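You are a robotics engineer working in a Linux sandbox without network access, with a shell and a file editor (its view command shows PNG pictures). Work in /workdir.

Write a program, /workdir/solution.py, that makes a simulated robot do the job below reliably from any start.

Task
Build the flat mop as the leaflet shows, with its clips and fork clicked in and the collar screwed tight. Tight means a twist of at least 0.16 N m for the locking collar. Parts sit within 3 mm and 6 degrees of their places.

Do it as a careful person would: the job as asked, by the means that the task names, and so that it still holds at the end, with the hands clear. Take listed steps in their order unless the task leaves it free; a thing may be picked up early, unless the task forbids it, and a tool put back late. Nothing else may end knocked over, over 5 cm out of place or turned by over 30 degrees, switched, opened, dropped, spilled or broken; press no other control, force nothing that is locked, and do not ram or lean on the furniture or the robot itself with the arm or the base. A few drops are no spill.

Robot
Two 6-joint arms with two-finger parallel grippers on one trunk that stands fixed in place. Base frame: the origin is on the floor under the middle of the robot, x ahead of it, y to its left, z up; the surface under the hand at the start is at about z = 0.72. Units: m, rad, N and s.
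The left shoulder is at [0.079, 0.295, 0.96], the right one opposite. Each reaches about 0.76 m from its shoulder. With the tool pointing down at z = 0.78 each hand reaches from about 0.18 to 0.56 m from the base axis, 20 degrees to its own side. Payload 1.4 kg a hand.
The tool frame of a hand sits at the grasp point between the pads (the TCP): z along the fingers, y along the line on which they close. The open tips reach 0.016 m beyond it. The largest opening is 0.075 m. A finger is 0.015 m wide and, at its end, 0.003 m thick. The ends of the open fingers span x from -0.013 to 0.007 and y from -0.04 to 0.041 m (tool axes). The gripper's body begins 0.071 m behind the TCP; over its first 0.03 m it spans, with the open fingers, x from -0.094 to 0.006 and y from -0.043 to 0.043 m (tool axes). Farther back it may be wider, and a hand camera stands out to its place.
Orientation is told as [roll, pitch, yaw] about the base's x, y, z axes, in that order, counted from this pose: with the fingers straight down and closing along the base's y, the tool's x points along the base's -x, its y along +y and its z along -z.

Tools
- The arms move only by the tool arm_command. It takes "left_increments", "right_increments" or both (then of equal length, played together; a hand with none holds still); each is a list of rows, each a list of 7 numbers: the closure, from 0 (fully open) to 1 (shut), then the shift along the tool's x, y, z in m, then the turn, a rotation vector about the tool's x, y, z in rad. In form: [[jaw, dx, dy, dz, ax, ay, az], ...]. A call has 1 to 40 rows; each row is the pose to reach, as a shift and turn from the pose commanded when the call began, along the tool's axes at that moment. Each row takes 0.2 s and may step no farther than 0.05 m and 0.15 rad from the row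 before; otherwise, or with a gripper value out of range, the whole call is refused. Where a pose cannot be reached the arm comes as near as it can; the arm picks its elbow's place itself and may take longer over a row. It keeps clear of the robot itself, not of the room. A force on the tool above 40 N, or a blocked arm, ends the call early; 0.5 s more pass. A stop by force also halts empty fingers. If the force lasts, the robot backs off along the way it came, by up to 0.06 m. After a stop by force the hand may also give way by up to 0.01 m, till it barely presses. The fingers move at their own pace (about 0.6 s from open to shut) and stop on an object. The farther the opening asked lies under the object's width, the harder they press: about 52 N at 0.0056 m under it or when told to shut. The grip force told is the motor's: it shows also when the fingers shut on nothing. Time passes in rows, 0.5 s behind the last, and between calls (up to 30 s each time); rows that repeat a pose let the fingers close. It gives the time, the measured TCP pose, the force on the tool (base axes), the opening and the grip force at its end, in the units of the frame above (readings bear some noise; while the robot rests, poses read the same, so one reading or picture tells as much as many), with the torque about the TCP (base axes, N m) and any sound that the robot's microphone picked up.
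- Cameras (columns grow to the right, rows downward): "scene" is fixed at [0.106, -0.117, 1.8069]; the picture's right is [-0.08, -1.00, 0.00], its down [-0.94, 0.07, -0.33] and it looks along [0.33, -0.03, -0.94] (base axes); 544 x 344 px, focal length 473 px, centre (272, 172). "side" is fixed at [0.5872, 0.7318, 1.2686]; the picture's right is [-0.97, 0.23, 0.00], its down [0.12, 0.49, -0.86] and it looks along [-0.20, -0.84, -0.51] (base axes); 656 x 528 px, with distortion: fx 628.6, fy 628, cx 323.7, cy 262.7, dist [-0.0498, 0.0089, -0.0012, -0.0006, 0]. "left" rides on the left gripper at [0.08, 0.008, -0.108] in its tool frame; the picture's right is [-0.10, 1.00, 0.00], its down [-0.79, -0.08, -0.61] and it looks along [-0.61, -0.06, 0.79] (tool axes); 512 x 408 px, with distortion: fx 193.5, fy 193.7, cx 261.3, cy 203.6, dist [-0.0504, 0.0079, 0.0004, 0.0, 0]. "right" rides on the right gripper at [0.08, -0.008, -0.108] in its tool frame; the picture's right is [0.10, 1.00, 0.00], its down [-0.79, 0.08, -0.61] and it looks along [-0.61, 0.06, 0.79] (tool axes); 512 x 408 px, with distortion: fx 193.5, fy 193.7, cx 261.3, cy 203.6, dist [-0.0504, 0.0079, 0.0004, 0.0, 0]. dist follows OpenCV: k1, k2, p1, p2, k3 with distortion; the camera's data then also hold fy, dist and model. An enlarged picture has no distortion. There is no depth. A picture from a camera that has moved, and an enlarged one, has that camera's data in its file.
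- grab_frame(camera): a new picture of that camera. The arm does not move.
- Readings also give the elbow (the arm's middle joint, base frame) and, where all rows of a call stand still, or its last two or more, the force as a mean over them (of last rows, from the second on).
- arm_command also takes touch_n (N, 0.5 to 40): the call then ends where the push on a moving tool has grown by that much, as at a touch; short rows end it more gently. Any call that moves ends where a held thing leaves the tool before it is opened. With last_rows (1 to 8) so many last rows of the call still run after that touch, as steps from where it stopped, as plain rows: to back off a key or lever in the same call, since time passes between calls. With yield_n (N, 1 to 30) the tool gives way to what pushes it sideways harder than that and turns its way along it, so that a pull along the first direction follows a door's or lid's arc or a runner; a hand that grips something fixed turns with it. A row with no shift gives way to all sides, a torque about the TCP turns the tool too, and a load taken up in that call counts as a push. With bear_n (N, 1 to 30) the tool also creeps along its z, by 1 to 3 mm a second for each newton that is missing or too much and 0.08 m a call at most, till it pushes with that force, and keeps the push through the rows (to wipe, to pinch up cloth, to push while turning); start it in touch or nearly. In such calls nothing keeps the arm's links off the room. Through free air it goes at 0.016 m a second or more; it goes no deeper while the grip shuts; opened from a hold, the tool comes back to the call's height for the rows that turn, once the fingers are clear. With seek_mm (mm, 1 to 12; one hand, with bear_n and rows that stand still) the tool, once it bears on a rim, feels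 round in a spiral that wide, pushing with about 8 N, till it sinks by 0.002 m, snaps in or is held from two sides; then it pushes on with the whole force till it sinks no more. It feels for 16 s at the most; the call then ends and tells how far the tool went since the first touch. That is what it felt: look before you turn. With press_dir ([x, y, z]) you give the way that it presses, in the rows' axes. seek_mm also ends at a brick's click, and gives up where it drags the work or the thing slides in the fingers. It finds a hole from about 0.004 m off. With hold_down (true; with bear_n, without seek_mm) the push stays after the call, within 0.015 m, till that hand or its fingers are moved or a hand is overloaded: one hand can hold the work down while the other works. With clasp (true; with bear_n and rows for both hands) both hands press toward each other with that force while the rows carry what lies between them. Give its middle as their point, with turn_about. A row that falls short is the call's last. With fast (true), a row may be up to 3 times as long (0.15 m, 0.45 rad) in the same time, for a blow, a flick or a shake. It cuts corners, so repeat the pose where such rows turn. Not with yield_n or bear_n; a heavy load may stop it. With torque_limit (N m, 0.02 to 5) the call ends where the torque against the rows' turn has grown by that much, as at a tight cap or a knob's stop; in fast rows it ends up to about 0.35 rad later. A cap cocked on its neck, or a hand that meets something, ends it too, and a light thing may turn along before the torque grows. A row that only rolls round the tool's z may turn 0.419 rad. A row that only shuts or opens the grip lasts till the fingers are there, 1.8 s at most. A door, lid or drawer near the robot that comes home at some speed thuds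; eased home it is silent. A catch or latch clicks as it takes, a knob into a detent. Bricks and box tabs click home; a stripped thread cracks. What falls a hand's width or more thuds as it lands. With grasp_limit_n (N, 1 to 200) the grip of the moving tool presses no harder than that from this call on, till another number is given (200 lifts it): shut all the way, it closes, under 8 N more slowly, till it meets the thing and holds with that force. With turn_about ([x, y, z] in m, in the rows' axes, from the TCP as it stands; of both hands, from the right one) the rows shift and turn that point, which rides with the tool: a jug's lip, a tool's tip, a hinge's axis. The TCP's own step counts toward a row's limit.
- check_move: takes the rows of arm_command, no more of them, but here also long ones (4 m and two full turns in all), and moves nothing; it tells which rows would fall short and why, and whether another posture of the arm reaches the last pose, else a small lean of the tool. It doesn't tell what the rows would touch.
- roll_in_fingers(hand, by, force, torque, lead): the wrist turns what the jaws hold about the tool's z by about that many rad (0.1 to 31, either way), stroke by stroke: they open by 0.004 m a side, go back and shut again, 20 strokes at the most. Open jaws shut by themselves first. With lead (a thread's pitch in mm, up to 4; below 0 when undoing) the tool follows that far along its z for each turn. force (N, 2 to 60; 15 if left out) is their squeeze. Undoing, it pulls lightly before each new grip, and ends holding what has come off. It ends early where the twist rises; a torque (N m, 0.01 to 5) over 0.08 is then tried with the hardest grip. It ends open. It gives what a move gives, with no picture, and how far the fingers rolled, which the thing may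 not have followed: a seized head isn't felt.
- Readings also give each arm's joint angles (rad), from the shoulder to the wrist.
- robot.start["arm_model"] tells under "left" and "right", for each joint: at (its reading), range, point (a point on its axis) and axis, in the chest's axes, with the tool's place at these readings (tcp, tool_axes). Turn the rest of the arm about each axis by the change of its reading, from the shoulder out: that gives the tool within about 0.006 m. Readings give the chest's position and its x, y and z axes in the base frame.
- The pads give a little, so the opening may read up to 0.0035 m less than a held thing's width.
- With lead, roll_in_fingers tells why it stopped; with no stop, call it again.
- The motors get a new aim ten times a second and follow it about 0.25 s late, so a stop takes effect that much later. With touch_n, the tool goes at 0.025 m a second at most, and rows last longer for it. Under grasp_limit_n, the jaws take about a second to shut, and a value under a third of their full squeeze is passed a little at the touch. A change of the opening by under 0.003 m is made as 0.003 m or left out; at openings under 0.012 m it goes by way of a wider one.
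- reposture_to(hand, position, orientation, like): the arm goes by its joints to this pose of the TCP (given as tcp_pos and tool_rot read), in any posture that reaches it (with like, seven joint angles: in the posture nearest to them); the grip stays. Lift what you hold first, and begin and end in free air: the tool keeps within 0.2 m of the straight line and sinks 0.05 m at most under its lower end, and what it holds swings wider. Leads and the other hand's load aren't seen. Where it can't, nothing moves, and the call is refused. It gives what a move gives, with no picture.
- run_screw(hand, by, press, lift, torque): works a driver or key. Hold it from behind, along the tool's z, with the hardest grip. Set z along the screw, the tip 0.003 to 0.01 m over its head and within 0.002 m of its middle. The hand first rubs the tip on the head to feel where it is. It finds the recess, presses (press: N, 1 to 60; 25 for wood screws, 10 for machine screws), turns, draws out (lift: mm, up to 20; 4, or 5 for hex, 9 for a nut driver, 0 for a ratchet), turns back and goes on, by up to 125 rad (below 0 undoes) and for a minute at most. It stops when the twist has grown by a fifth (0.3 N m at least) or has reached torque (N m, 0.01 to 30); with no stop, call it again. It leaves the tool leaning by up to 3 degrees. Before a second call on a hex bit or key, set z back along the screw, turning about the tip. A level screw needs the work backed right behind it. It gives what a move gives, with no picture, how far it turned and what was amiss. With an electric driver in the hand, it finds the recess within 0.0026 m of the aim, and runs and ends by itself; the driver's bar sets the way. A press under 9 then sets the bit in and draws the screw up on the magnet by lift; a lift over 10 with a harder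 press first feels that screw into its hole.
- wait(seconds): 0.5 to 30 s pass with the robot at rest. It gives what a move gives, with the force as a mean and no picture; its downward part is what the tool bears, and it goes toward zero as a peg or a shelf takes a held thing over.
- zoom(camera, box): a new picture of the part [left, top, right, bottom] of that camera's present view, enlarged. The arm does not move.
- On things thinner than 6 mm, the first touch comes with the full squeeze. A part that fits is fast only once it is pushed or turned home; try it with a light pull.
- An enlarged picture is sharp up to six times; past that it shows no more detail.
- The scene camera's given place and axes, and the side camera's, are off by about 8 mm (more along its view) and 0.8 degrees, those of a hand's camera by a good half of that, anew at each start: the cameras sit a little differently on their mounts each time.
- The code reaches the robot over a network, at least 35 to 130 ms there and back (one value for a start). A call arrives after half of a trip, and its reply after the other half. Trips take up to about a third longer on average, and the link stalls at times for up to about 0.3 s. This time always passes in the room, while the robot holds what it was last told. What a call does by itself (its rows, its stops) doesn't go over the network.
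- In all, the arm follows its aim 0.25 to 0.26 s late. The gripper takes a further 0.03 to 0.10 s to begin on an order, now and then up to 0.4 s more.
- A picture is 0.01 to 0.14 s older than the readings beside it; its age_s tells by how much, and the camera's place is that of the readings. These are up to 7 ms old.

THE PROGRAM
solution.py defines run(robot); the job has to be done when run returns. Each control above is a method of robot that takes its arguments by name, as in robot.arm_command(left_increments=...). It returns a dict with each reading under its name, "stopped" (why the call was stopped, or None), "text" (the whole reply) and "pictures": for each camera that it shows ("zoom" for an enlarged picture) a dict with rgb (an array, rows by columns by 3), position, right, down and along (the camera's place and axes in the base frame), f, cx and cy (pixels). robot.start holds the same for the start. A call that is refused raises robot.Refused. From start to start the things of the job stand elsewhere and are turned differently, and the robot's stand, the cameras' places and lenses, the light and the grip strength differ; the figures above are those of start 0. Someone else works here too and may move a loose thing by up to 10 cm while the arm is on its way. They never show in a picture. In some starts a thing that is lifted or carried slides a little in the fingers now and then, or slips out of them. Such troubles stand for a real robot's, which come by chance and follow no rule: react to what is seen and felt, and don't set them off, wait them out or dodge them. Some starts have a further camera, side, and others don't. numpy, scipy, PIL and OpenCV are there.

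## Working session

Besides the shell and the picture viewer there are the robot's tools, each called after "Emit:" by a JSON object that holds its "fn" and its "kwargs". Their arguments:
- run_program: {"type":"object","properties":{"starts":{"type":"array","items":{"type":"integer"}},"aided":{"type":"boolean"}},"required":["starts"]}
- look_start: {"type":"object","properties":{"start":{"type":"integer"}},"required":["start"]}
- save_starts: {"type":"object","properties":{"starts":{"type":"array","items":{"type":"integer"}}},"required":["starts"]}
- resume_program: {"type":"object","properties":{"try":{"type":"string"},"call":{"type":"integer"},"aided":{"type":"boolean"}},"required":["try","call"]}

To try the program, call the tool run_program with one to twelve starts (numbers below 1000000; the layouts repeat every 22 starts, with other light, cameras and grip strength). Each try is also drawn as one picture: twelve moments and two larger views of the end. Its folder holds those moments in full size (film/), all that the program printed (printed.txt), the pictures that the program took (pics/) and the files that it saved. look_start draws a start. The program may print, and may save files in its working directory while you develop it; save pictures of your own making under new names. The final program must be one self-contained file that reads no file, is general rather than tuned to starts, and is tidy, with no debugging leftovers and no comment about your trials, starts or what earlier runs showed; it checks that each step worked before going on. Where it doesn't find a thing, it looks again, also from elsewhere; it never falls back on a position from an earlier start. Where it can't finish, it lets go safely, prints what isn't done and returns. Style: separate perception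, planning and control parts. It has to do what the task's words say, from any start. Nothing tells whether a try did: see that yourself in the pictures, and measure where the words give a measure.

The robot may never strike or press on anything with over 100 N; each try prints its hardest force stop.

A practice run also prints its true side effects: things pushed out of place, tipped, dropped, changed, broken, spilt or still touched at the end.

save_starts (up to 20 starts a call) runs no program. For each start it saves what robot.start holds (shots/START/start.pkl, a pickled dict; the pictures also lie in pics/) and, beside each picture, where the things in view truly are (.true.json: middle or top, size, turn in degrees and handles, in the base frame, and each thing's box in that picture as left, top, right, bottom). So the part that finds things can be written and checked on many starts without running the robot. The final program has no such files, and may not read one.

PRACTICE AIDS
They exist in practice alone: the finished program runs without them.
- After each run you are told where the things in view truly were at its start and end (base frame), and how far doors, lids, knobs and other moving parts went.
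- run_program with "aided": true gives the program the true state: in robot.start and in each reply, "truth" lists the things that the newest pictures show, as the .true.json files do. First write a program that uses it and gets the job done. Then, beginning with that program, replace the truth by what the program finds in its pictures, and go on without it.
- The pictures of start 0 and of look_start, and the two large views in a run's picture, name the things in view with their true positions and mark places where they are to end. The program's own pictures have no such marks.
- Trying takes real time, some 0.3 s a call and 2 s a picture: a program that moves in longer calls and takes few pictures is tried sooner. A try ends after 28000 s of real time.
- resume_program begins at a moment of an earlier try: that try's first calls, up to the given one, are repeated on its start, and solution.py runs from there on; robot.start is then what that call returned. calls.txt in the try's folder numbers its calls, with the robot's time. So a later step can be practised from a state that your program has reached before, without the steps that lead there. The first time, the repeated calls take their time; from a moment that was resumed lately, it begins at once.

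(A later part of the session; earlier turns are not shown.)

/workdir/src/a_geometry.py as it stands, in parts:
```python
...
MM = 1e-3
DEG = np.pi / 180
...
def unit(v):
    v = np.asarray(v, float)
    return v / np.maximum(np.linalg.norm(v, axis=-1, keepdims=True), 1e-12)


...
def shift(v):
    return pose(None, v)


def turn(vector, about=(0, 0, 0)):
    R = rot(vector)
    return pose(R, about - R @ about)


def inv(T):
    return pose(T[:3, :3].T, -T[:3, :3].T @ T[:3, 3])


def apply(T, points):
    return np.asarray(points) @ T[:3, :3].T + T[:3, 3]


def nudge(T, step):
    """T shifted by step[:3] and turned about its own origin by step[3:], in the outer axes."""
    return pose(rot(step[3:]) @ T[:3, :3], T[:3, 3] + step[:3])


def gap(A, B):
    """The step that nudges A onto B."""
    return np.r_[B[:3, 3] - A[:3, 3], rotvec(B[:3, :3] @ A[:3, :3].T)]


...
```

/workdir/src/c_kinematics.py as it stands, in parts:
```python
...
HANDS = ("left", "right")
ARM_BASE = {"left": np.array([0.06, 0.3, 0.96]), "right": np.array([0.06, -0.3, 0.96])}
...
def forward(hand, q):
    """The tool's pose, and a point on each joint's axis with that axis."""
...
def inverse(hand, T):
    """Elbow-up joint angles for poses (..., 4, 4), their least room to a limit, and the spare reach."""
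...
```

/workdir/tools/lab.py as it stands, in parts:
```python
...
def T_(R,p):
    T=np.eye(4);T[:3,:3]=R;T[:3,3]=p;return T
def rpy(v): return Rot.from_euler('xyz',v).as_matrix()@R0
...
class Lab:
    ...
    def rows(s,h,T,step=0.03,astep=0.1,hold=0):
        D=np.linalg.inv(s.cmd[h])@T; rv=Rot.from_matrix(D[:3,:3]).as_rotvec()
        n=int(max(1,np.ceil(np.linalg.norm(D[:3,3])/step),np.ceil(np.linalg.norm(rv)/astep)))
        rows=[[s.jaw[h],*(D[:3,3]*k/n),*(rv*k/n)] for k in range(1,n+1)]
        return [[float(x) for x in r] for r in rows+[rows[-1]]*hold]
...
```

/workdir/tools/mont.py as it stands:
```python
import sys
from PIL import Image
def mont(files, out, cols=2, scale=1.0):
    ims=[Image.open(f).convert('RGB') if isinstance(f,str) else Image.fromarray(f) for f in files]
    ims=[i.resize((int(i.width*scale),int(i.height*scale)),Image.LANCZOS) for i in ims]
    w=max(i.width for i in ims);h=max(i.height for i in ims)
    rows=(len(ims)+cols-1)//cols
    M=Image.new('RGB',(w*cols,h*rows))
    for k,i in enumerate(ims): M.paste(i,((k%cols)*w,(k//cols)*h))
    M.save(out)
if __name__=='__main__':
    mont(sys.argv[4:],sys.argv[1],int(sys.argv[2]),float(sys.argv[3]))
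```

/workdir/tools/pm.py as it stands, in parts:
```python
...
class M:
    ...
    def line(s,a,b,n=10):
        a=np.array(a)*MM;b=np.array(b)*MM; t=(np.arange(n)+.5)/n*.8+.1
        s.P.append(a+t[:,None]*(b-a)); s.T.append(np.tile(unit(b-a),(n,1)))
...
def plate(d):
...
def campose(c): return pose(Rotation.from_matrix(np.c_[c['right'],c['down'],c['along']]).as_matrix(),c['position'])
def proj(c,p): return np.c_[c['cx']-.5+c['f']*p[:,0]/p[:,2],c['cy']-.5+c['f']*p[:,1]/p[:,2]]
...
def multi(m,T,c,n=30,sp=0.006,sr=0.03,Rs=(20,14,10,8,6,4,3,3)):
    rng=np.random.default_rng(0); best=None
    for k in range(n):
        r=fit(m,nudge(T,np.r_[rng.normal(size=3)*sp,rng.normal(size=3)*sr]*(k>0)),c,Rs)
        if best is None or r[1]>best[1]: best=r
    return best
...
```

```bash
cd /workdir; cat > /tmp/b.py <<'EOF'
import sys,pickle; sys.path.insert(0,'tools')
from pm import *
from lab import rpy,T_
from scipy.optimize import least_squares
exec(open('src/c_kinematics.py').read())
np.set_printoptions(suppress=True,linewidth=200,precision=2)
out=pickle.load(open('/tmp/calib.pkl','rb'))
U=np.array([MM]*3+[DEG]*3)
def grav(h,q):
    T,P,A=forward(h,q); 
    ms=[(1.3,(P[1]+P[2])/2,2),(1.0,(P[2]+P[3])/2,3),(0.45,(P[3]+P[4])/2,4),(0.4,P[4],5),(0.7,apply(T,[-.04,0,-.09]),6)]
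    return np.array([sum(np.cross(c-P[j],-Z*9.81*m)@A[j] for m,c,k in ms if j<k) for j in range(6)])
for run,(st,W,o) in out.items():
    for h in HANDS:
        v=[x for x in o if x[0]==h and x[3]>0.5]
        if len(v)<8: print(run,h,len(v)); continue
        E=inv(T_(rpy(st[h+'_tool_rot']),st[h+'_tcp_pos']))@campose(st['pictures'][h])
        qs=[inverse(h,x[1]@inv(E))[0] for x in v]; gs=[grav(h,q) for q in qs]
        def res(x,mode):
            r=[]
            for (_,C,T,s,cmd),q,g in zip(v,qs,gs):
                qq=q+x[:6]*DEG
                if mode>=1: qq=qq+x[15:21]*g*DEG
                if mode>=2: qq=qq+x[21:27]*np.tanh(g/0.1)*DEG
                Cc=forward(h,qq)[0]@E@nudge(np.eye(4),x[6:12]*U)
                Wp=nudge(W,np.r_[x[12:14]*MM,0,0,0,x[14]*DEG])
                M=Wp@inv(T)
                r.append(gap(Cc@shift([0,0,.134]),M@shift([0,0,.134]))/U)
            return np.array(r)
        sig=np.r_[[2]*6,[4]*3,[.5]*3,.5,.5,.4,[.3,.3,.3,1,1,1],[.5]*6]
        print(run,h,len(v),'raw rms',np.sqrt((res(np.zeros(27),0)**2).mean(0)),'mean',res(np.zeros(27),0).mean(0))
        for mode in (0,1,2):
            x=least_squares(lambda x:np.r_[(res(x,mode)/[.5,.5,.5,.15,.15,.15]).ravel(),x/sig],np.zeros(27),loss='soft_l1').x
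            r=res(x,mode); print('  mode',mode,'rms',np.sqrt((r**2).mean(0)),'off',x[:6],'cam',x[6:12],'flex',x[15:21] if mode else '',x[21:] if mode>1 else '')
        if run=='008_start7' and h=='left': print(np.c_[r,qs])
EOF
python3 /tmp/b.py
```

```text
008_start1 left 6
008_start1 right 0
008_start7 left 5
008_start7 right 23 raw rms [6.12 6.59 2.75 2.08 2.4  1.96] mean [-3.59  5.87 -1.7   1.74 -2.35 -1.93]
  mode 0 rms [1.76 0.84 1.52 0.19 0.22 0.21] off [-0.15 -0.57  0.82 -3.24 -0.12  1.56] cam [ 3.63 -0.05  3.42 -0.48 -0.42 -0.32] flex  
  mode 1 rms [1.75 0.78 1.17 0.19 0.25 0.2 ] off [ 0.15 -2.49  0.3  -3.85 -0.15  1.61] cam [ 3.67  0.76  2.67 -0.46 -0.49 -0.36] flex [0.   0.14 0.36 0.04 0.37 0.  ] 
  mode 2 rms [1.74 0.78 1.17 0.19 0.25 0.2 ] off [ 0.15 -2.39  0.22 -3.8  -0.14  1.62] cam [ 3.66  0.69  2.82 -0.46 -0.48 -0.35] flex [-0.    0.14  0.36  0.37 -0.39  0.  ] [ 0.   -0.1   0.01 -0.08  0.17  0.  ]
008_start12 left 24 raw rms [6.42 7.04 9.71 1.31 1.74 0.81] mean [ 5.69  5.85 -9.56  1.08  1.53 -0.75]
  mode 0 rms [2.71 1.92 1.55 0.74 0.93 0.26] off [ 0.77  0.75 -0.83  1.64  0.51  0.19] cam [ 2.3  -6.76  5.39 -0.3   0.07 -0.02] flex  
  mode 1 rms [2.84 1.84 1.69 0.59 0.88 0.25] off [ 0.97  0.7  -1.13  2.25  0.51 -0.29] cam [ 2.49 -8.59  7.81 -0.04 -0.01 -0.13] flex [ 0.    0.02 -0.16  1.95  1.45 -0.02] 
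  mode 2 rms [2.83 1.99 1.73 0.55 0.87 0.25] off [ 1.07  1.02 -0.64  2.31  0.52 -0.29] cam [ 2.36 -8.54  7.87  0.   -0.03 -0.14] flex [ 0.   -0.01 -0.3   1.21  1.21 -0.02] [ 0.    0.06 -0.04  0.24  0.08 -0.06]
008_start12 right 24 raw rms [3.34 2.67 1.97 0.31 0.45 0.71] mean [-2.2   0.32 -1.6  -0.22 -0.21 -0.68]
  mode 0 rms [1.16 2.29 0.68 0.18 0.32 0.2 ] off [-0.01 -0.11  0.32 -0.3   0.14  0.54] cam [ 1.33 -3.37 -2.21 -0.05 -0.28 -0.21] flex  
  mode 1 rms [1.14 2.29 0.66 0.19 0.31 0.2 ] off [-0.02 -0.4  -0.21 -0.19  0.1   0.51] cam [ 1.43 -4.11 -1.45 -0.1  -0.3  -0.24] flex [ 0.    0.02  0.1   0.33  0.68 -0.01] 
  mode 2 rms [1.1  2.27 0.67 0.19 0.32 0.2 ] off [-0.02 -0.38  0.11 -0.2   0.11  0.53] cam [ 1.47 -4.05 -1.47 -0.1  -0.29 -0.23] flex [-0.    0.02  0.04 -0.08  0.28 -0.01] [ 0.   -0.02  0.01  0.12  0.07 -0.02]
```

```bash
cd /workdir; cat > /tmp/a.py <<'EOF'
import sys,pickle; sys.path.insert(0,'tools')
from pm import *; from mont import mont
m=plate(dict(L=259.1,W=94.55,rc=12.2,h=11,hr=7.6,hx=95,hy=23,ra=44.7,rb=34.35))
out=pickle.load(open('/tmp/calib.pkl','rb')); del out['008_start1']
for run,(st,W,o) in out.items():
    st,log=pickle.load(open(f'runs/{run}/log.pkl','rb')); cs=[l['r']['pictures']['zoom'] for l in log if l['tag'] in HANDS] if 0 else [l['r']['pictures']['zoom'] for l in log if l['tag'] in ('left','right')]
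    for rep in range(2):
      for i,(h,C,T,s,cmd) in enumerate(o):
        if s>0.6: continue
        good=[x for x in o if x[0]==h and x[3]>0.6]
        for g in good[:8]:
            D=inv(g[1])@W@inv(g[2])
            T2,s2=multi(m,inv(C@D)@W,cs[i],3,0.008,0.02,(24,16,10,8,6,4,3,3))
            if s2>o[i][3]: o[i]=(h,C,T2,s2,cmd)
            if s2>0.65: break
    print(run,np.round([x[3] for x in o],2))
pickle.dump(out,open('/tmp/calib.pkl','wb'))
EOF
python3 /tmp/a.py; cat > /tmp/b.py <<'EOF'
import sys,pickle; sys.path.insert(0,'tools')
from pm import *
from lab import rpy,T_
from scipy.optimize import least_squares
exec(open('src/c_kinematics.py').read())
np.set_printoptions(suppress=True,linewidth=200,precision=2)
out=pickle.load(open('/tmp/calib.pkl','rb'))
U=np.array([MM]*3+[DEG]*3)
def grav(h,q):
    T,P,A=forward(h,q); 
    ms=[(1.3,(P[1]+P[2])/2,2),(1.0,(P[2]+P[3])/2,3),(0.45,(P[3]+P[4])/2,4),(0.4,P[4],5),(0.7,apply(T,[-.04,0,-.09]),6)]
    return np.array([sum(np.cross(c-P[j],-Z*9.81*m)@A[j] for m,c,k in ms if j<k) for j in range(6)])
for run,(st,W,o) in out.items():
    for h in HANDS:
        v=[x for x in o if x[0]==h and x[3]>0.6]
        if len(v)<8: print(run,h,len(v)); continue
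        E=inv(T_(rpy(st[h+'_tool_rot']),st[h+'_tcp_pos']))@campose(st['pictures'][h])
        qs=[inverse(h,x[1]@inv(E))[0] for x in v]; gs=[grav(h,q) for q in qs]
        def res(x,mode):
            r=[]
            for (_,C,T,s,cmd),q,g in zip(v,qs,gs):
                qq=q+x[:6]*DEG
                if 'f' in mode: qq=qq+x[15:21]*g*DEG
                if 'p' in mode: qq=qq+x[21:27]*np.tanh(g/0.1)*DEG
                if 'g' in mode: qq=qq+x[27:33]*(q-[0,.7,1.5,1,0,0])*DEG
                F,P,A=forward(h,qq)
                if 'b' in mode: F=shift(x[33:36]*MM)@turn([x[36]*DEG,x[37]*DEG,0],ARM_BASE[h])@F
                if 'l' in mode: F=shift((x[38]*unit(P[2]-P[1])+x[39]*unit(P[3]-P[2])+x[40]*unit(P[4]-P[3])+x[41]*A[1]+x[42]*A[4])*MM)@F
                Cc=F@E@nudge(np.eye(4),x[6:12]*U)
                Wp=nudge(W,np.r_[x[12:14]*MM,0,0,0,x[14]*DEG])
                M=Wp@inv(T)
                r.append(gap(Cc@shift([0,0,.134]),M@shift([0,0,.134]))/U)
            return np.array(r)
        sig=np.r_[[2]*6,[4]*3,[.5]*3,.5,.5,.4,[.3,.3,.3,1,1,1],[.5]*6,[1]*6,[10]*3,2,2,[10]*5]
        print(run,h,len(v),'raw rms',np.sqrt((res(np.zeros(43),'')**2).mean(0)))
        for mode in ('','g','b','l','bl','fpgbl'):
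            x=least_squares(lambda x:np.r_[(res(x,mode)/[.5,.5,.5,.15,.15,.15]).ravel(),x/sig],np.zeros(43),loss='soft_l1',max_nfev=15).x
            r=res(x,mode); print('  mode',mode,'rms',np.sqrt((r**2).mean(0)),'off',x[:6],'cam',x[6:9],x[27:33] if 'g' in mode else '',x[33:38] if 'b' in mode else '',x[38:] if 'l' in mode else '')
        if run=='008_start12' and h=='right': print(np.c_[r,qs])
EOF
python3 /tmp/b.py
```

```text
008_start7 [1.   0.98 1.   0.6  0.96 0.65 0.61 0.76 0.73 0.77 0.74 0.8  0.55 0.57
 0.96 0.72 0.98 0.99 0.93 0.97 0.99 0.73 0.98 0.69 0.8  0.8  0.82 0.98
 0.98 0.98 0.68 0.85 0.79 0.94 0.96 0.96 0.9  0.85 0.84 0.96 0.97 0.98
 0.86 1.   0.94 0.88 0.87 0.87]
008_start12 [1.   0.83 0.97 0.79 0.7  0.75 1.   0.94 0.96 0.97 0.96 0.99 0.95 0.98
 0.98 0.94 0.94 0.94 1.   1.   1.   0.73 0.74 0.98 0.85 0.95 0.97 0.96
 0.96 0.97 0.96 0.9  0.83 0.89 0.88 0.71 0.99 0.8  0.95 0.91 0.91 0.91
 0.96 0.95 0.96 0.97 0.97 0.98]
008_start7 left 22 raw rms [ 3.9  21.06  8.08  2.3   3.17  2.61]
  mode  rms [3.2  1.55 1.82 0.55 0.61 0.47] off [ 1.86  1.15  0.17  2.67  0.84 -0.95] cam [ 2.13 -0.91 -3.44]   
  mode g rms [3.23 1.55 1.76 0.58 0.62 0.44] off [ 2.54  0.91 -0.32  3.59  0.75 -0.82] cam [ 1.95 -3.55 -0.53] [0.68 1.08 1.05 0.28 0.03 0.07]  
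  mode b rms [3.51 1.54 1.85 0.51 0.61 0.48] off [ 1.18  1.45 -0.01  3.05  2.07 -1.49] cam [ 2.08 -0.42 -5.06]  [ 6.18  2.72 -3.95  0.45 -1.37] 
  mode l rms [3.24 1.47 1.81 0.55 0.62 0.47] off [ 1.99  1.85 -0.61  2.77  0.82 -1.04] cam [ 1.87 -2.56 -1.98]   [ 5.04  3.7  -2.93 -0.5   7.67]
  mode bl rms [3.55 1.37 1.84 0.52 0.61 0.48] off [ 1.22  1.13 -0.93  4.16  2.01 -1.43] cam [ 2.47 -3.27 -1.95]  [  1.78   4.18 -14.81   0.53  -1.26] [ 2.82  0.72 -8.28  2.14 -0.9 ]
  mode fpgbl rms [3.35 1.36 1.93 0.54 0.59 0.47] off [ 1.96  1.83  0.69  2.87  1.97 -0.84] cam [ 1.42 -3.45 -1.7 ] [0.34 1.25 0.2  0.45 0.39 0.03] [ 1.36 -0.23 -0.87  0.8  -1.04] [0.04 1.07 0.22 1.34 0.09]
008_start7 right 24 raw rms [6.37 6.53 2.99 2.15 2.4  1.96]
  mode  rms [1.81 1.   1.69 0.19 0.23 0.22] off [ 0.65 -1.32  2.78 -4.44 -0.13  2.55] cam [1.97 1.93 1.41]   
  mode g rms [1.79 0.78 1.12 0.21 0.24 0.24] off [ 0.53 -1.89  3.65 -4.8  -0.16  2.55] cam [1.9  1.45 1.48] [ 0.26  0.01 -1.46 -1.16 -0.31 -0.03]  
  mode b rms [1.91 0.8  0.8  0.17 0.21 0.2 ] off [ 0.44 -0.35  0.85 -3.57 -0.77  2.35] cam [ 2.52 -0.31  3.42]  [-7.52 -4.4   1.94 -0.64 -0.38] 
  mode l rms [1.81 0.82 1.19 0.18 0.22 0.21] off [ 0.3   0.53  0.51 -4.04 -0.12  1.86] cam [ 2.56  3.63 -1.31]   [-2.34 -7.43  0.36  2.02  2.85]
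  mode bl rms [1.87 0.79 0.65 0.18 0.2  0.2 ] off [ 0.69  0.16  0.3  -3.68 -0.61  2.16] cam [2.66 1.93 0.82]  [-6.01 -2.34 -0.17 -0.6  -0.17] [-1.67 -6.08 -0.33 -0.28  0.84]
  mode fpgbl rms [1.83 0.77 0.47 0.18 0.21 0.16] off [ 0.22  0.46 -0.46 -2.91 -0.72  1.88] cam [3.12 0.39 2.77] [-0.57 -0.11  0.01 -0.05 -0.46  0.05] [-14.15  -0.85  -2.43  -0.07  -1.05] [-4.79 -3.05 -4.13 -0.69 -4.14]
008_start12 left 24 raw rms [6.42 7.04 9.71 1.31 1.74 0.81]
  mode  rms [2.71 1.92 1.55 0.74 0.93 0.26] off [ 0.77  0.75 -0.83  1.64  0.51  0.19] cam [ 2.3  -6.76  5.39]   
  mode g rms [2.86 1.9  1.83 0.54 0.85 0.26] off [ 1.09  1.17 -2.64  3.12  0.6  -0.21] cam [ 2.86 -9.67  8.7 ] [-0.04  1.02  1.22 -0.65 -0.96 -0.08]  
  mode b rms [2.81 2.   1.47 0.67 0.93 0.27] off [-0.63 -0.   -0.15  0.76  0.27 -0.05] cam [ 2.63 -7.98  5.89]  [9.6  5.83 6.85 0.87 0.63] 
  mode l rms [3.03 1.51 1.42 0.74 0.93 0.26] off [ 1.84  0.27 -0.6   1.99  0.52  0.24] cam [  2.96 -11.92   9.08]   [ 8.62  2.81  2.   -6.48  2.45]
  mode bl rms [2.89 1.43 1.31 0.68 0.91 0.27] off [-0.36 -1.34 -0.57  2.45  0.29  0.25] cam [  2.61 -17.66  17.13]  [ 2.38 23.11  1.99  0.89  0.72] [10.65  9.26 -1.72 -6.44 -4.45]
  mode fpgbl rms [2.75 2.53 1.47 0.66 0.77 0.35] off [-0.12  0.21 -0.47  1.55  0.26  0.74] cam [ 0.5  -2.23  0.21] [-1.31 -0.95  0.2  -0.16 -0.49  0.1 ] [ 0.36  0.01 -0.04 -0.19  0.88] [-0.52 -0.54  0.28  0.27  0.37]
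008_start12 right 24 raw rms [3.34 2.67 1.97 0.31 0.45 0.71]
  mode  rms [1.16 2.29 0.68 0.18 0.32 0.2 ] off [-0.01 -0.11  0.32 -0.3   0.14  0.54] cam [ 1.33 -3.37 -2.21]   
  mode g rms [1.15 2.28 0.67 0.18 0.3  0.2 ] off [ 0.06 -0.19  0.28 -0.23  0.09  0.54] cam [ 1.42 -3.99 -1.67] [-0.1  -0.05 -0.16 -0.36 -0.39 -0.02]  
  mode b rms [1.14 2.28 0.7  0.17 0.31 0.2 ] off [-0.09 -0.36  0.35 -0.55 -0.09  0.53] cam [ 1.32 -4.03 -1.45]  [-0.74 -0.04  2.84 -0.52  0.14] 
  mode l rms [1.11 2.24 0.66 0.18 0.33 0.2 ] off [-0.36  0.21 -0.3   0.03  0.16  0.36] cam [ 1.34 -3.4  -2.14]   [ 4.67 -0.28  3.47  2.85  4.68]
  mode bl rms [1.11 2.24 0.67 0.17 0.32 0.2 ] off [-0.26 -0.25 -0.38  0.05 -0.04  0.39] cam [ 1.35 -3.18 -2.48]  [ 1.34  1.13 -1.3  -0.52  0.2 ] [ 4.53 -1.84  2.6   2.11  4.98]
  mode fpgbl rms [1.1  2.22 0.68 0.16 0.3  0.19] off [-0.15 -0.07 -0.45  0.22 -0.16  0.27] cam [ 1.32 -2.95 -2.66] [-0.3   0.07 -0.23 -0.37 -0.48 -0.03] [ 0.25  0.5  -4.55  0.05 -0.45] [ 4.28 -0.34  1.68  2.85  3.61]
[[-1.02 -0.18 -2.17  0.29 -0.94  0.07  0.81  0.52  1.65  0.77 -0.05 -0.27]
 [ 0.63 -1.1   0.47  0.15  0.01 -0.08  0.9   0.76  1.32  1.02  0.1   1.08]
 [-0.77  1.16  0.55 -0.07  0.08 -0.    0.89  0.8   1.27  1.05  0.1   1.38]
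 [ 0.69  0.05  0.17 -0.13  0.06 -0.17  1.06  0.47  1.89  0.5   0.33  0.83]
 [-0.63  0.58  0.04 -0.13 -0.    0.15  1.06  0.47  1.9   0.51  0.34  0.84]
 [ 1.01  0.16  0.55 -0.05  0.02 -0.14  1.06  0.46  1.89  0.5   0.33  0.83]
 [-0.95 -0.   -0.21 -0.16 -0.07  0.15  0.93  0.66  1.55  0.75  0.16  0.71]
 [ 0.21  0.15  0.41 -0.    0.29  0.    0.73  0.74  1.31  1.08 -0.22  1.65]
 [ 0.24 -0.76 -0.2   0.15 -0.28 -0.16  0.86  0.89  1.13  1.07  0.01  0.11]
 [-0.05 -0.28  0.48 -0.01 -0.01 -0.04  0.52  0.88  1.19  1.12 -0.51 -1.66]
 [-0.31 -0.26  0.24  0.   -0.02 -0.05  0.52  0.88  1.2   1.12 -0.51 -1.67]
 [ 3.66 10.51 -2.02 -0.58  0.84  0.71  0.51  0.86  1.2   1.12 -0.52 -1.67]
 [-0.02  0.56 -0.05 -0.11  0.02 -0.09  1.07  0.9   1.2   1.04  0.21 -1.56]
 [-1.57  0.55 -0.59 -0.08 -0.6   0.21  0.87  0.73  1.39  0.92  0.04  0.22]
 [ 0.07 -0.07 -0.08  0.09 -0.03  0.05  0.54  0.93  1.22  1.09 -0.46  1.34]
 [ 1.27 -0.87 -0.23  0.05  0.   -0.21  0.8   0.8   1.19  1.16 -0.11  1.49]
 [-0.35  0.59 -0.28 -0.07  0.03 -0.    0.8   0.81  1.19  1.17 -0.1   1.5 ]
 [ 1.4  -0.88  0.16 -0.04  0.09 -0.25  0.8   0.79  1.19  1.16 -0.11  1.5 ]
 [ 0.34 -0.48 -0.26  0.08  0.04  0.02  1.1   0.66  1.57  0.83  0.39  1.31]
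 [-1.22  0.24  0.21  0.07 -0.05  0.16  0.96  0.72  1.4   0.94  0.2   1.22]
 [-0.63  0.81  0.39  0.02 -0.12  0.09  0.84  0.78  1.2   1.16 -0.04  1.53]
 [ 0.44 -0.63  0.01  0.07  0.02 -0.13  1.05  0.67  1.52  0.85  0.32  1.25]
 [-1.42  0.18 -0.49 -0.03  0.02  0.24  1.05  0.67  1.54  0.85  0.33  1.25]
 [ 0.53 -0.82  0.07  0.14  0.    0.01  1.05  0.66  1.53  0.84  0.32  1.24]]
```

```bash
cd /workdir
cat > /tmp/a.py <<'EOF'
import sys,pickle; sys.path.insert(0,'tools')
from pm import *; from mont import mont
ims=[]
for s,cam in ((1,'scene'),(1,'side'),(6,'scene'),(9,'side'),(12,'side'),(3,'scene')):
    st=pickle.load(open(f'shots/{s}/start.pkl','rb')); c=st['pictures'][cam]; C=inv(campose(c)); im=((c['rgb']/255.)**.6*255).astype(np.uint8).copy()
    lo,hi=[-0.15,-0.42,0.8],[0.15,0.42,0.893]
    for ax in range(3):
        for k in itertools.product((0,1),repeat=2):
            a=list(lo);b=list(lo);b[ax]=hi[ax];o=[i for i in range(3) if i!=ax]
            for i,kk in zip(o,k): a[i]=b[i]=(lo,hi)[kk][i]
            u=proj(c,apply(C,np.array([a,b]))).astype(int); cv2.line(im,tuple(map(int,u[0])),tuple(map(int,u[1])),(0,255,0),1)
    ims.append(im)
mont(ims,'view/a.png',3,0.9)
EOF
python3 /tmp/a.py
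```

```text
(no output)
```

View /workdir/view/a.png

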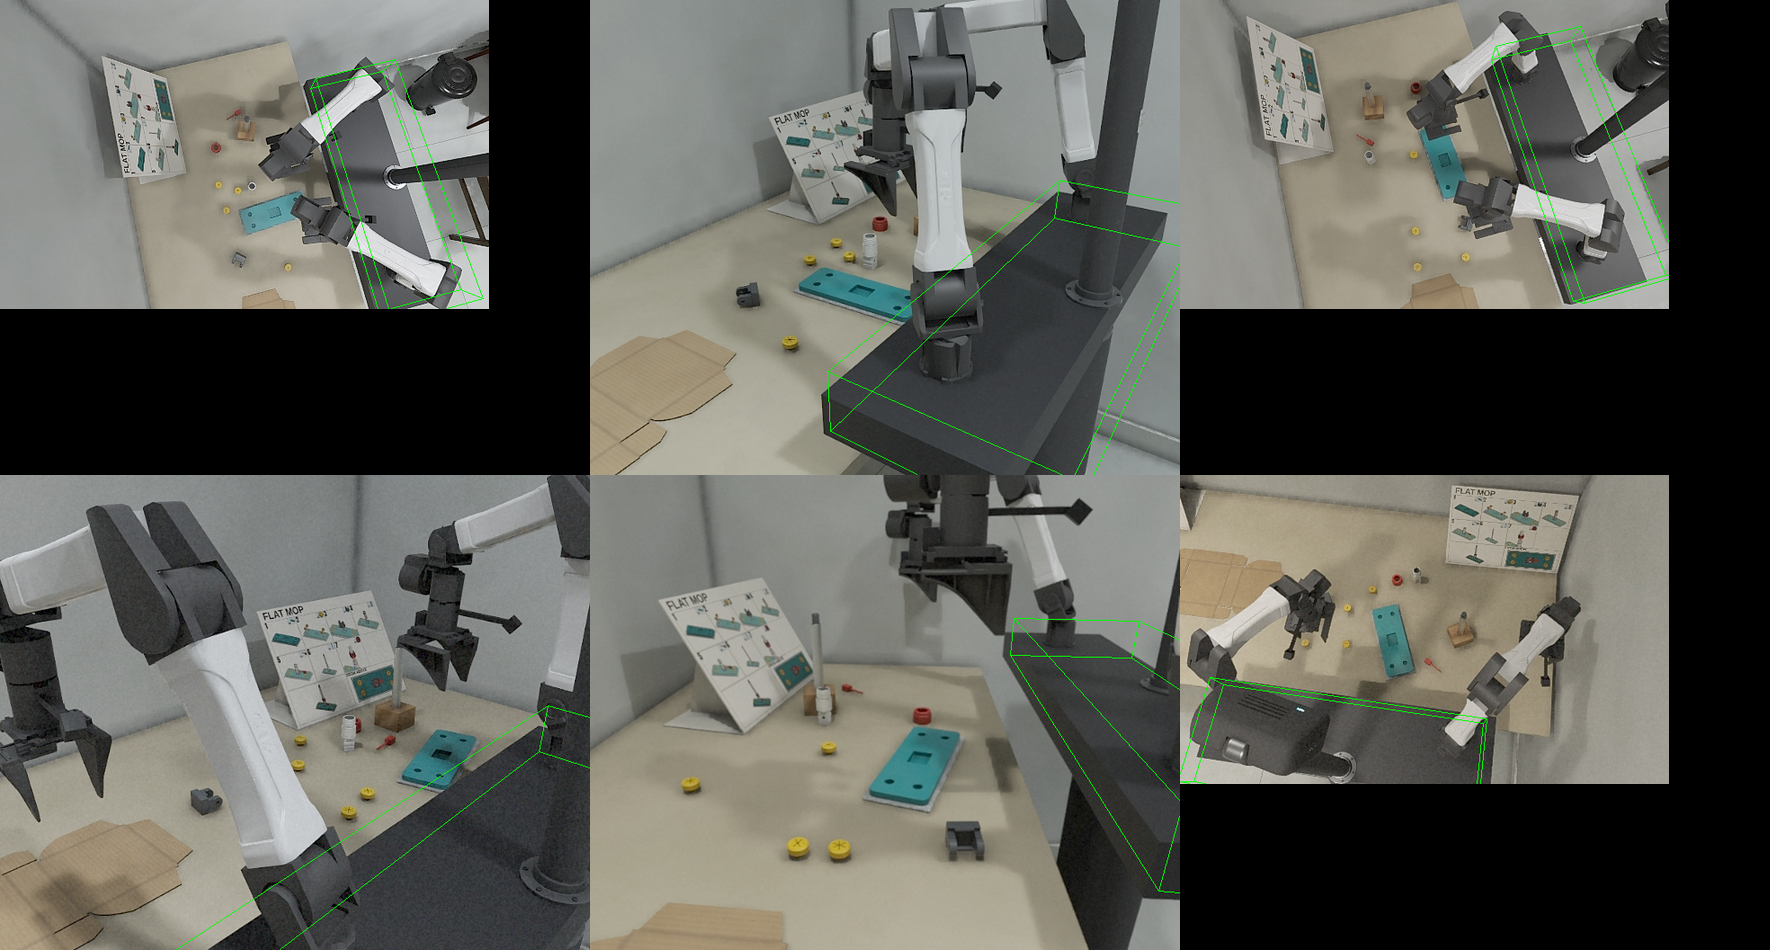

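```bash
cd /workdir; ls; ls src tools runs; cat src/a_geometry.py; cat src/c_kinematics.py
```

```text
exp.py
pics
runs
shots
solution.py
src
start0
tools
view
runs:
002_start0
003_start0
004_start0
005_start0
006_start0
007_start1
007_start12
007_start7
008_start1
008_start12
008_start7

src:
a_geometry.py
c_kinematics.py

tools:
kin.py
lab.py
lay.py
mont.py
pm.py
reach.py
show.py
"""Builds the flat mop with two arms: clips, fork, socket, pin, tube and collar.

The file has four parts: geometry and part models, perception, planning and control.
Poses are 4 x 4 matrices; units are m, rad, N and s.
"""
import itertools
from dataclasses import dataclass, field

import cv2
import numpy as np
from scipy.spatial import ConvexHull
from scipy.spatial.transform import Rotation

MM = 1e-3
DEG = np.pi / 180
X, Y, Z = np.eye(3)
TABLE_Z = 0.72


# =============================================================================
# Geometry
# =============================================================================

def unit(v):
    v = np.asarray(v, float)
    return v / np.maximum(np.linalg.norm(v, axis=-1, keepdims=True), 1e-12)


def rot(vector):
    return cv2.Rodrigues(np.asarray(vector, float))[0]


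def rotvec(R):
    return Rotation.from_matrix(R).as_rotvec()


def pose(R=None, p=(0, 0, 0)):
    T = np.eye(4)
    if R is not None:
        T[:3, :3] = R
    T[:3, 3] = p
    return T


def shift(v):
    return pose(None, v)


def turn(vector, about=(0, 0, 0)):
    R = rot(vector)
    return pose(R, about - R @ about)


def inv(T):
    return pose(T[:3, :3].T, -T[:3, :3].T @ T[:3, 3])


def apply(T, points):
    return np.asarray(points) @ T[:3, :3].T + T[:3, 3]


def nudge(T, step):
    """T shifted by step[:3] and turned about its own origin by step[3:], in the outer axes."""
    return pose(rot(step[3:]) @ T[:3, :3], T[:3, 3] + step[:3])


def gap(A, B):
    """The step that nudges A onto B."""
    return np.r_[B[:3, 3] - A[:3, 3], rotvec(B[:3, :3] @ A[:3, :3].T)]


def between(A, B, share):
    return nudge(A, gap(A, B) * share)


def angle(a, b):
    return np.arccos(np.clip(unit(a) @ unit(b), -1, 1))


def wrap(a, period=2 * np.pi):
    return (a + period / 2) % period - period / 2


def heading(v):
    return np.arctan2(v[1], v[0])


def align(a, b):
    """The least rotation that takes direction a onto b."""
    axis = np.cross(a, b)
    if np.linalg.norm(axis) < 1e-9:
        axis = np.cross(a, X if abs(a[0]) < 0.9 else Y)
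    return rot(unit(axis) * angle(a, b))


def frame_along(axis, origin=(0, 0, 0)):
    return pose(align(Z, axis), origin)


class Solid:
    """A convex body, kept as its corners and its bounding planes."""

    def __init__(self, corners):
        self.corners = np.asarray(corners, float)
        planes = ConvexHull(self.corners).equations
        self.planes = planes[np.unique(np.round(planes, 6), axis=0, return_index=True)[1]]

    def crossed(self, eye, points, margin=0.0):
        """Whether the line of sight from eye to each point runs through the body."""
        height = self.planes[:, :3] @ eye + self.planes[:, 3] - margin
        slope = (points - eye) @ self.planes[:, :3].T
        slope[np.abs(slope) < 1e-12] = 1e-12
        at = -height / slope
        enter = np.where(slope < 0, at, 0).max(axis=1)
        leave = np.where(slope > 0, at, 1).min(axis=1)
        return np.maximum(enter, 0) < np.minimum(leave, 1)

    def distance(self, points):
        """A lower bound of each point's distance from the body; below zero inside."""
        return (points @ self.planes[:, :3].T + self.planes[:, 3]).max(axis=-1)


def box(low, high):
    return Solid(list(itertools.product(*zip(low, high))))


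def ring(radius, z, count=20, start=0.0, sweep=2 * np.pi):
    a = start + (np.arange(count) + 0.5) * sweep / count
    return np.c_[radius * np.cos(a), radius * np.sin(a), np.full(count, z)]


def drum(profile, frame=np.eye(4)):
    """A round convex body about the frame's z from (radius, z) pairs."""
    return Solid(apply(frame, np.vstack([ring(r, z) for r, z in profile])))


# =============================================================================
# The arms' kinematics
# =============================================================================

HANDS = ("left", "right")
ARM_BASE = {"left": np.array([0.06, 0.3, 0.96]), "right": np.array([0.06, -0.3, 0.96])}
TOOL_DOWN = np.diag([-1.0, 1.0, -1.0])
SHOULDER_OUT, UPPER_ARM, FOREARM, FOREARM_BEND = 0.02, 0.264, 0.25224, 0.24017
WRIST_LINK = 0.074
WRIST_IN_TOOL = np.array([-0.044, 0.0, -0.1663])
JOINT_LOW = np.array([-2.58, -1.535, FOREARM_BEND, -1.535, -1.535, -2.059])
JOINT_HIGH = np.array([2.58, 2.059, 3.054, 1.535, 1.535, 2.059])


def tool_pose(p, yaw=0.0, tilt=0.0):
    """Fingers closing level; a positive tilt points them along the yaw with the camera below."""
    return pose(rot(Z * yaw) @ rot(-Y * tilt) @ TOOL_DOWN, p)


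def forward(hand, q):
    """The tool's pose, and a point on each joint's axis with that axis."""
    R, p = rot(Z * q[0]), ARM_BASE[hand]
    points, axes = [p], [Z]
    links = (SHOULDER_OUT * X, UPPER_ARM * Z, FOREARM * rot(-Y * FOREARM_BEND)[:, 2], WRIST_LINK * Z, 0 * Z)
    for link, axis, value in zip(links, (Y, Y, Y, X, Z), q[1:]):
        p = p + R @ link
        points.append(p)
        axes.append(R @ axis)
        R = R @ rot(axis * value)
    return pose(R, p - R @ WRIST_IN_TOOL), np.array(points), np.array(axes)


def inverse(hand, T):
    """Elbow-up joint angles for poses (..., 4, 4), their least room to a limit, and the spare reach."""
    R = T[..., :3, :3]
    wrist = T[..., :3, 3] + R @ WRIST_IN_TOOL - ARM_BASE[hand]
    q0 = np.arctan2(wrist[..., 1], wrist[..., 0])
    out = np.stack([np.cos(q0), np.sin(q0), 0 * q0], axis=-1)
    side = np.stack([-np.sin(q0), np.cos(q0), 0 * q0], axis=-1)
    lateral = np.einsum("...i,...ij->...j", side, R)
    pitch = wrap(np.arctan2((out * R[..., 2]).sum(-1), R[..., 2, 2]) - 2.4) + 2.4
    r = np.hypot(wrist[..., 0], wrist[..., 1]) - SHOULDER_OUT - WRIST_LINK * np.sin(pitch)
    h = wrist[..., 2] - WRIST_LINK * np.cos(pitch)
    span = np.hypot(r, h)
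    bend = np.arccos(np.clip((span**2 - UPPER_ARM**2 - FOREARM**2) / (2 * UPPER_ARM * FOREARM), -1, 1))
    q1 = np.arctan2(r, h) - np.arctan2(FOREARM * np.sin(bend), UPPER_ARM + FOREARM * np.cos(bend))
    q2 = bend + FOREARM_BEND
    q = np.stack([q0, q1, q2, pitch - q1 - q2, -np.arcsin(np.clip(lateral[..., 2], -1, 1)),
                  np.arctan2(lateral[..., 0], lateral[..., 1])], axis=-1)
    room = np.minimum(q - JOINT_LOW, JOINT_HIGH - q)
    return q, np.delete(room, 2, axis=-1).min(axis=-1), np.minimum(UPPER_ARM + FOREARM - span, span - 0.095)
```

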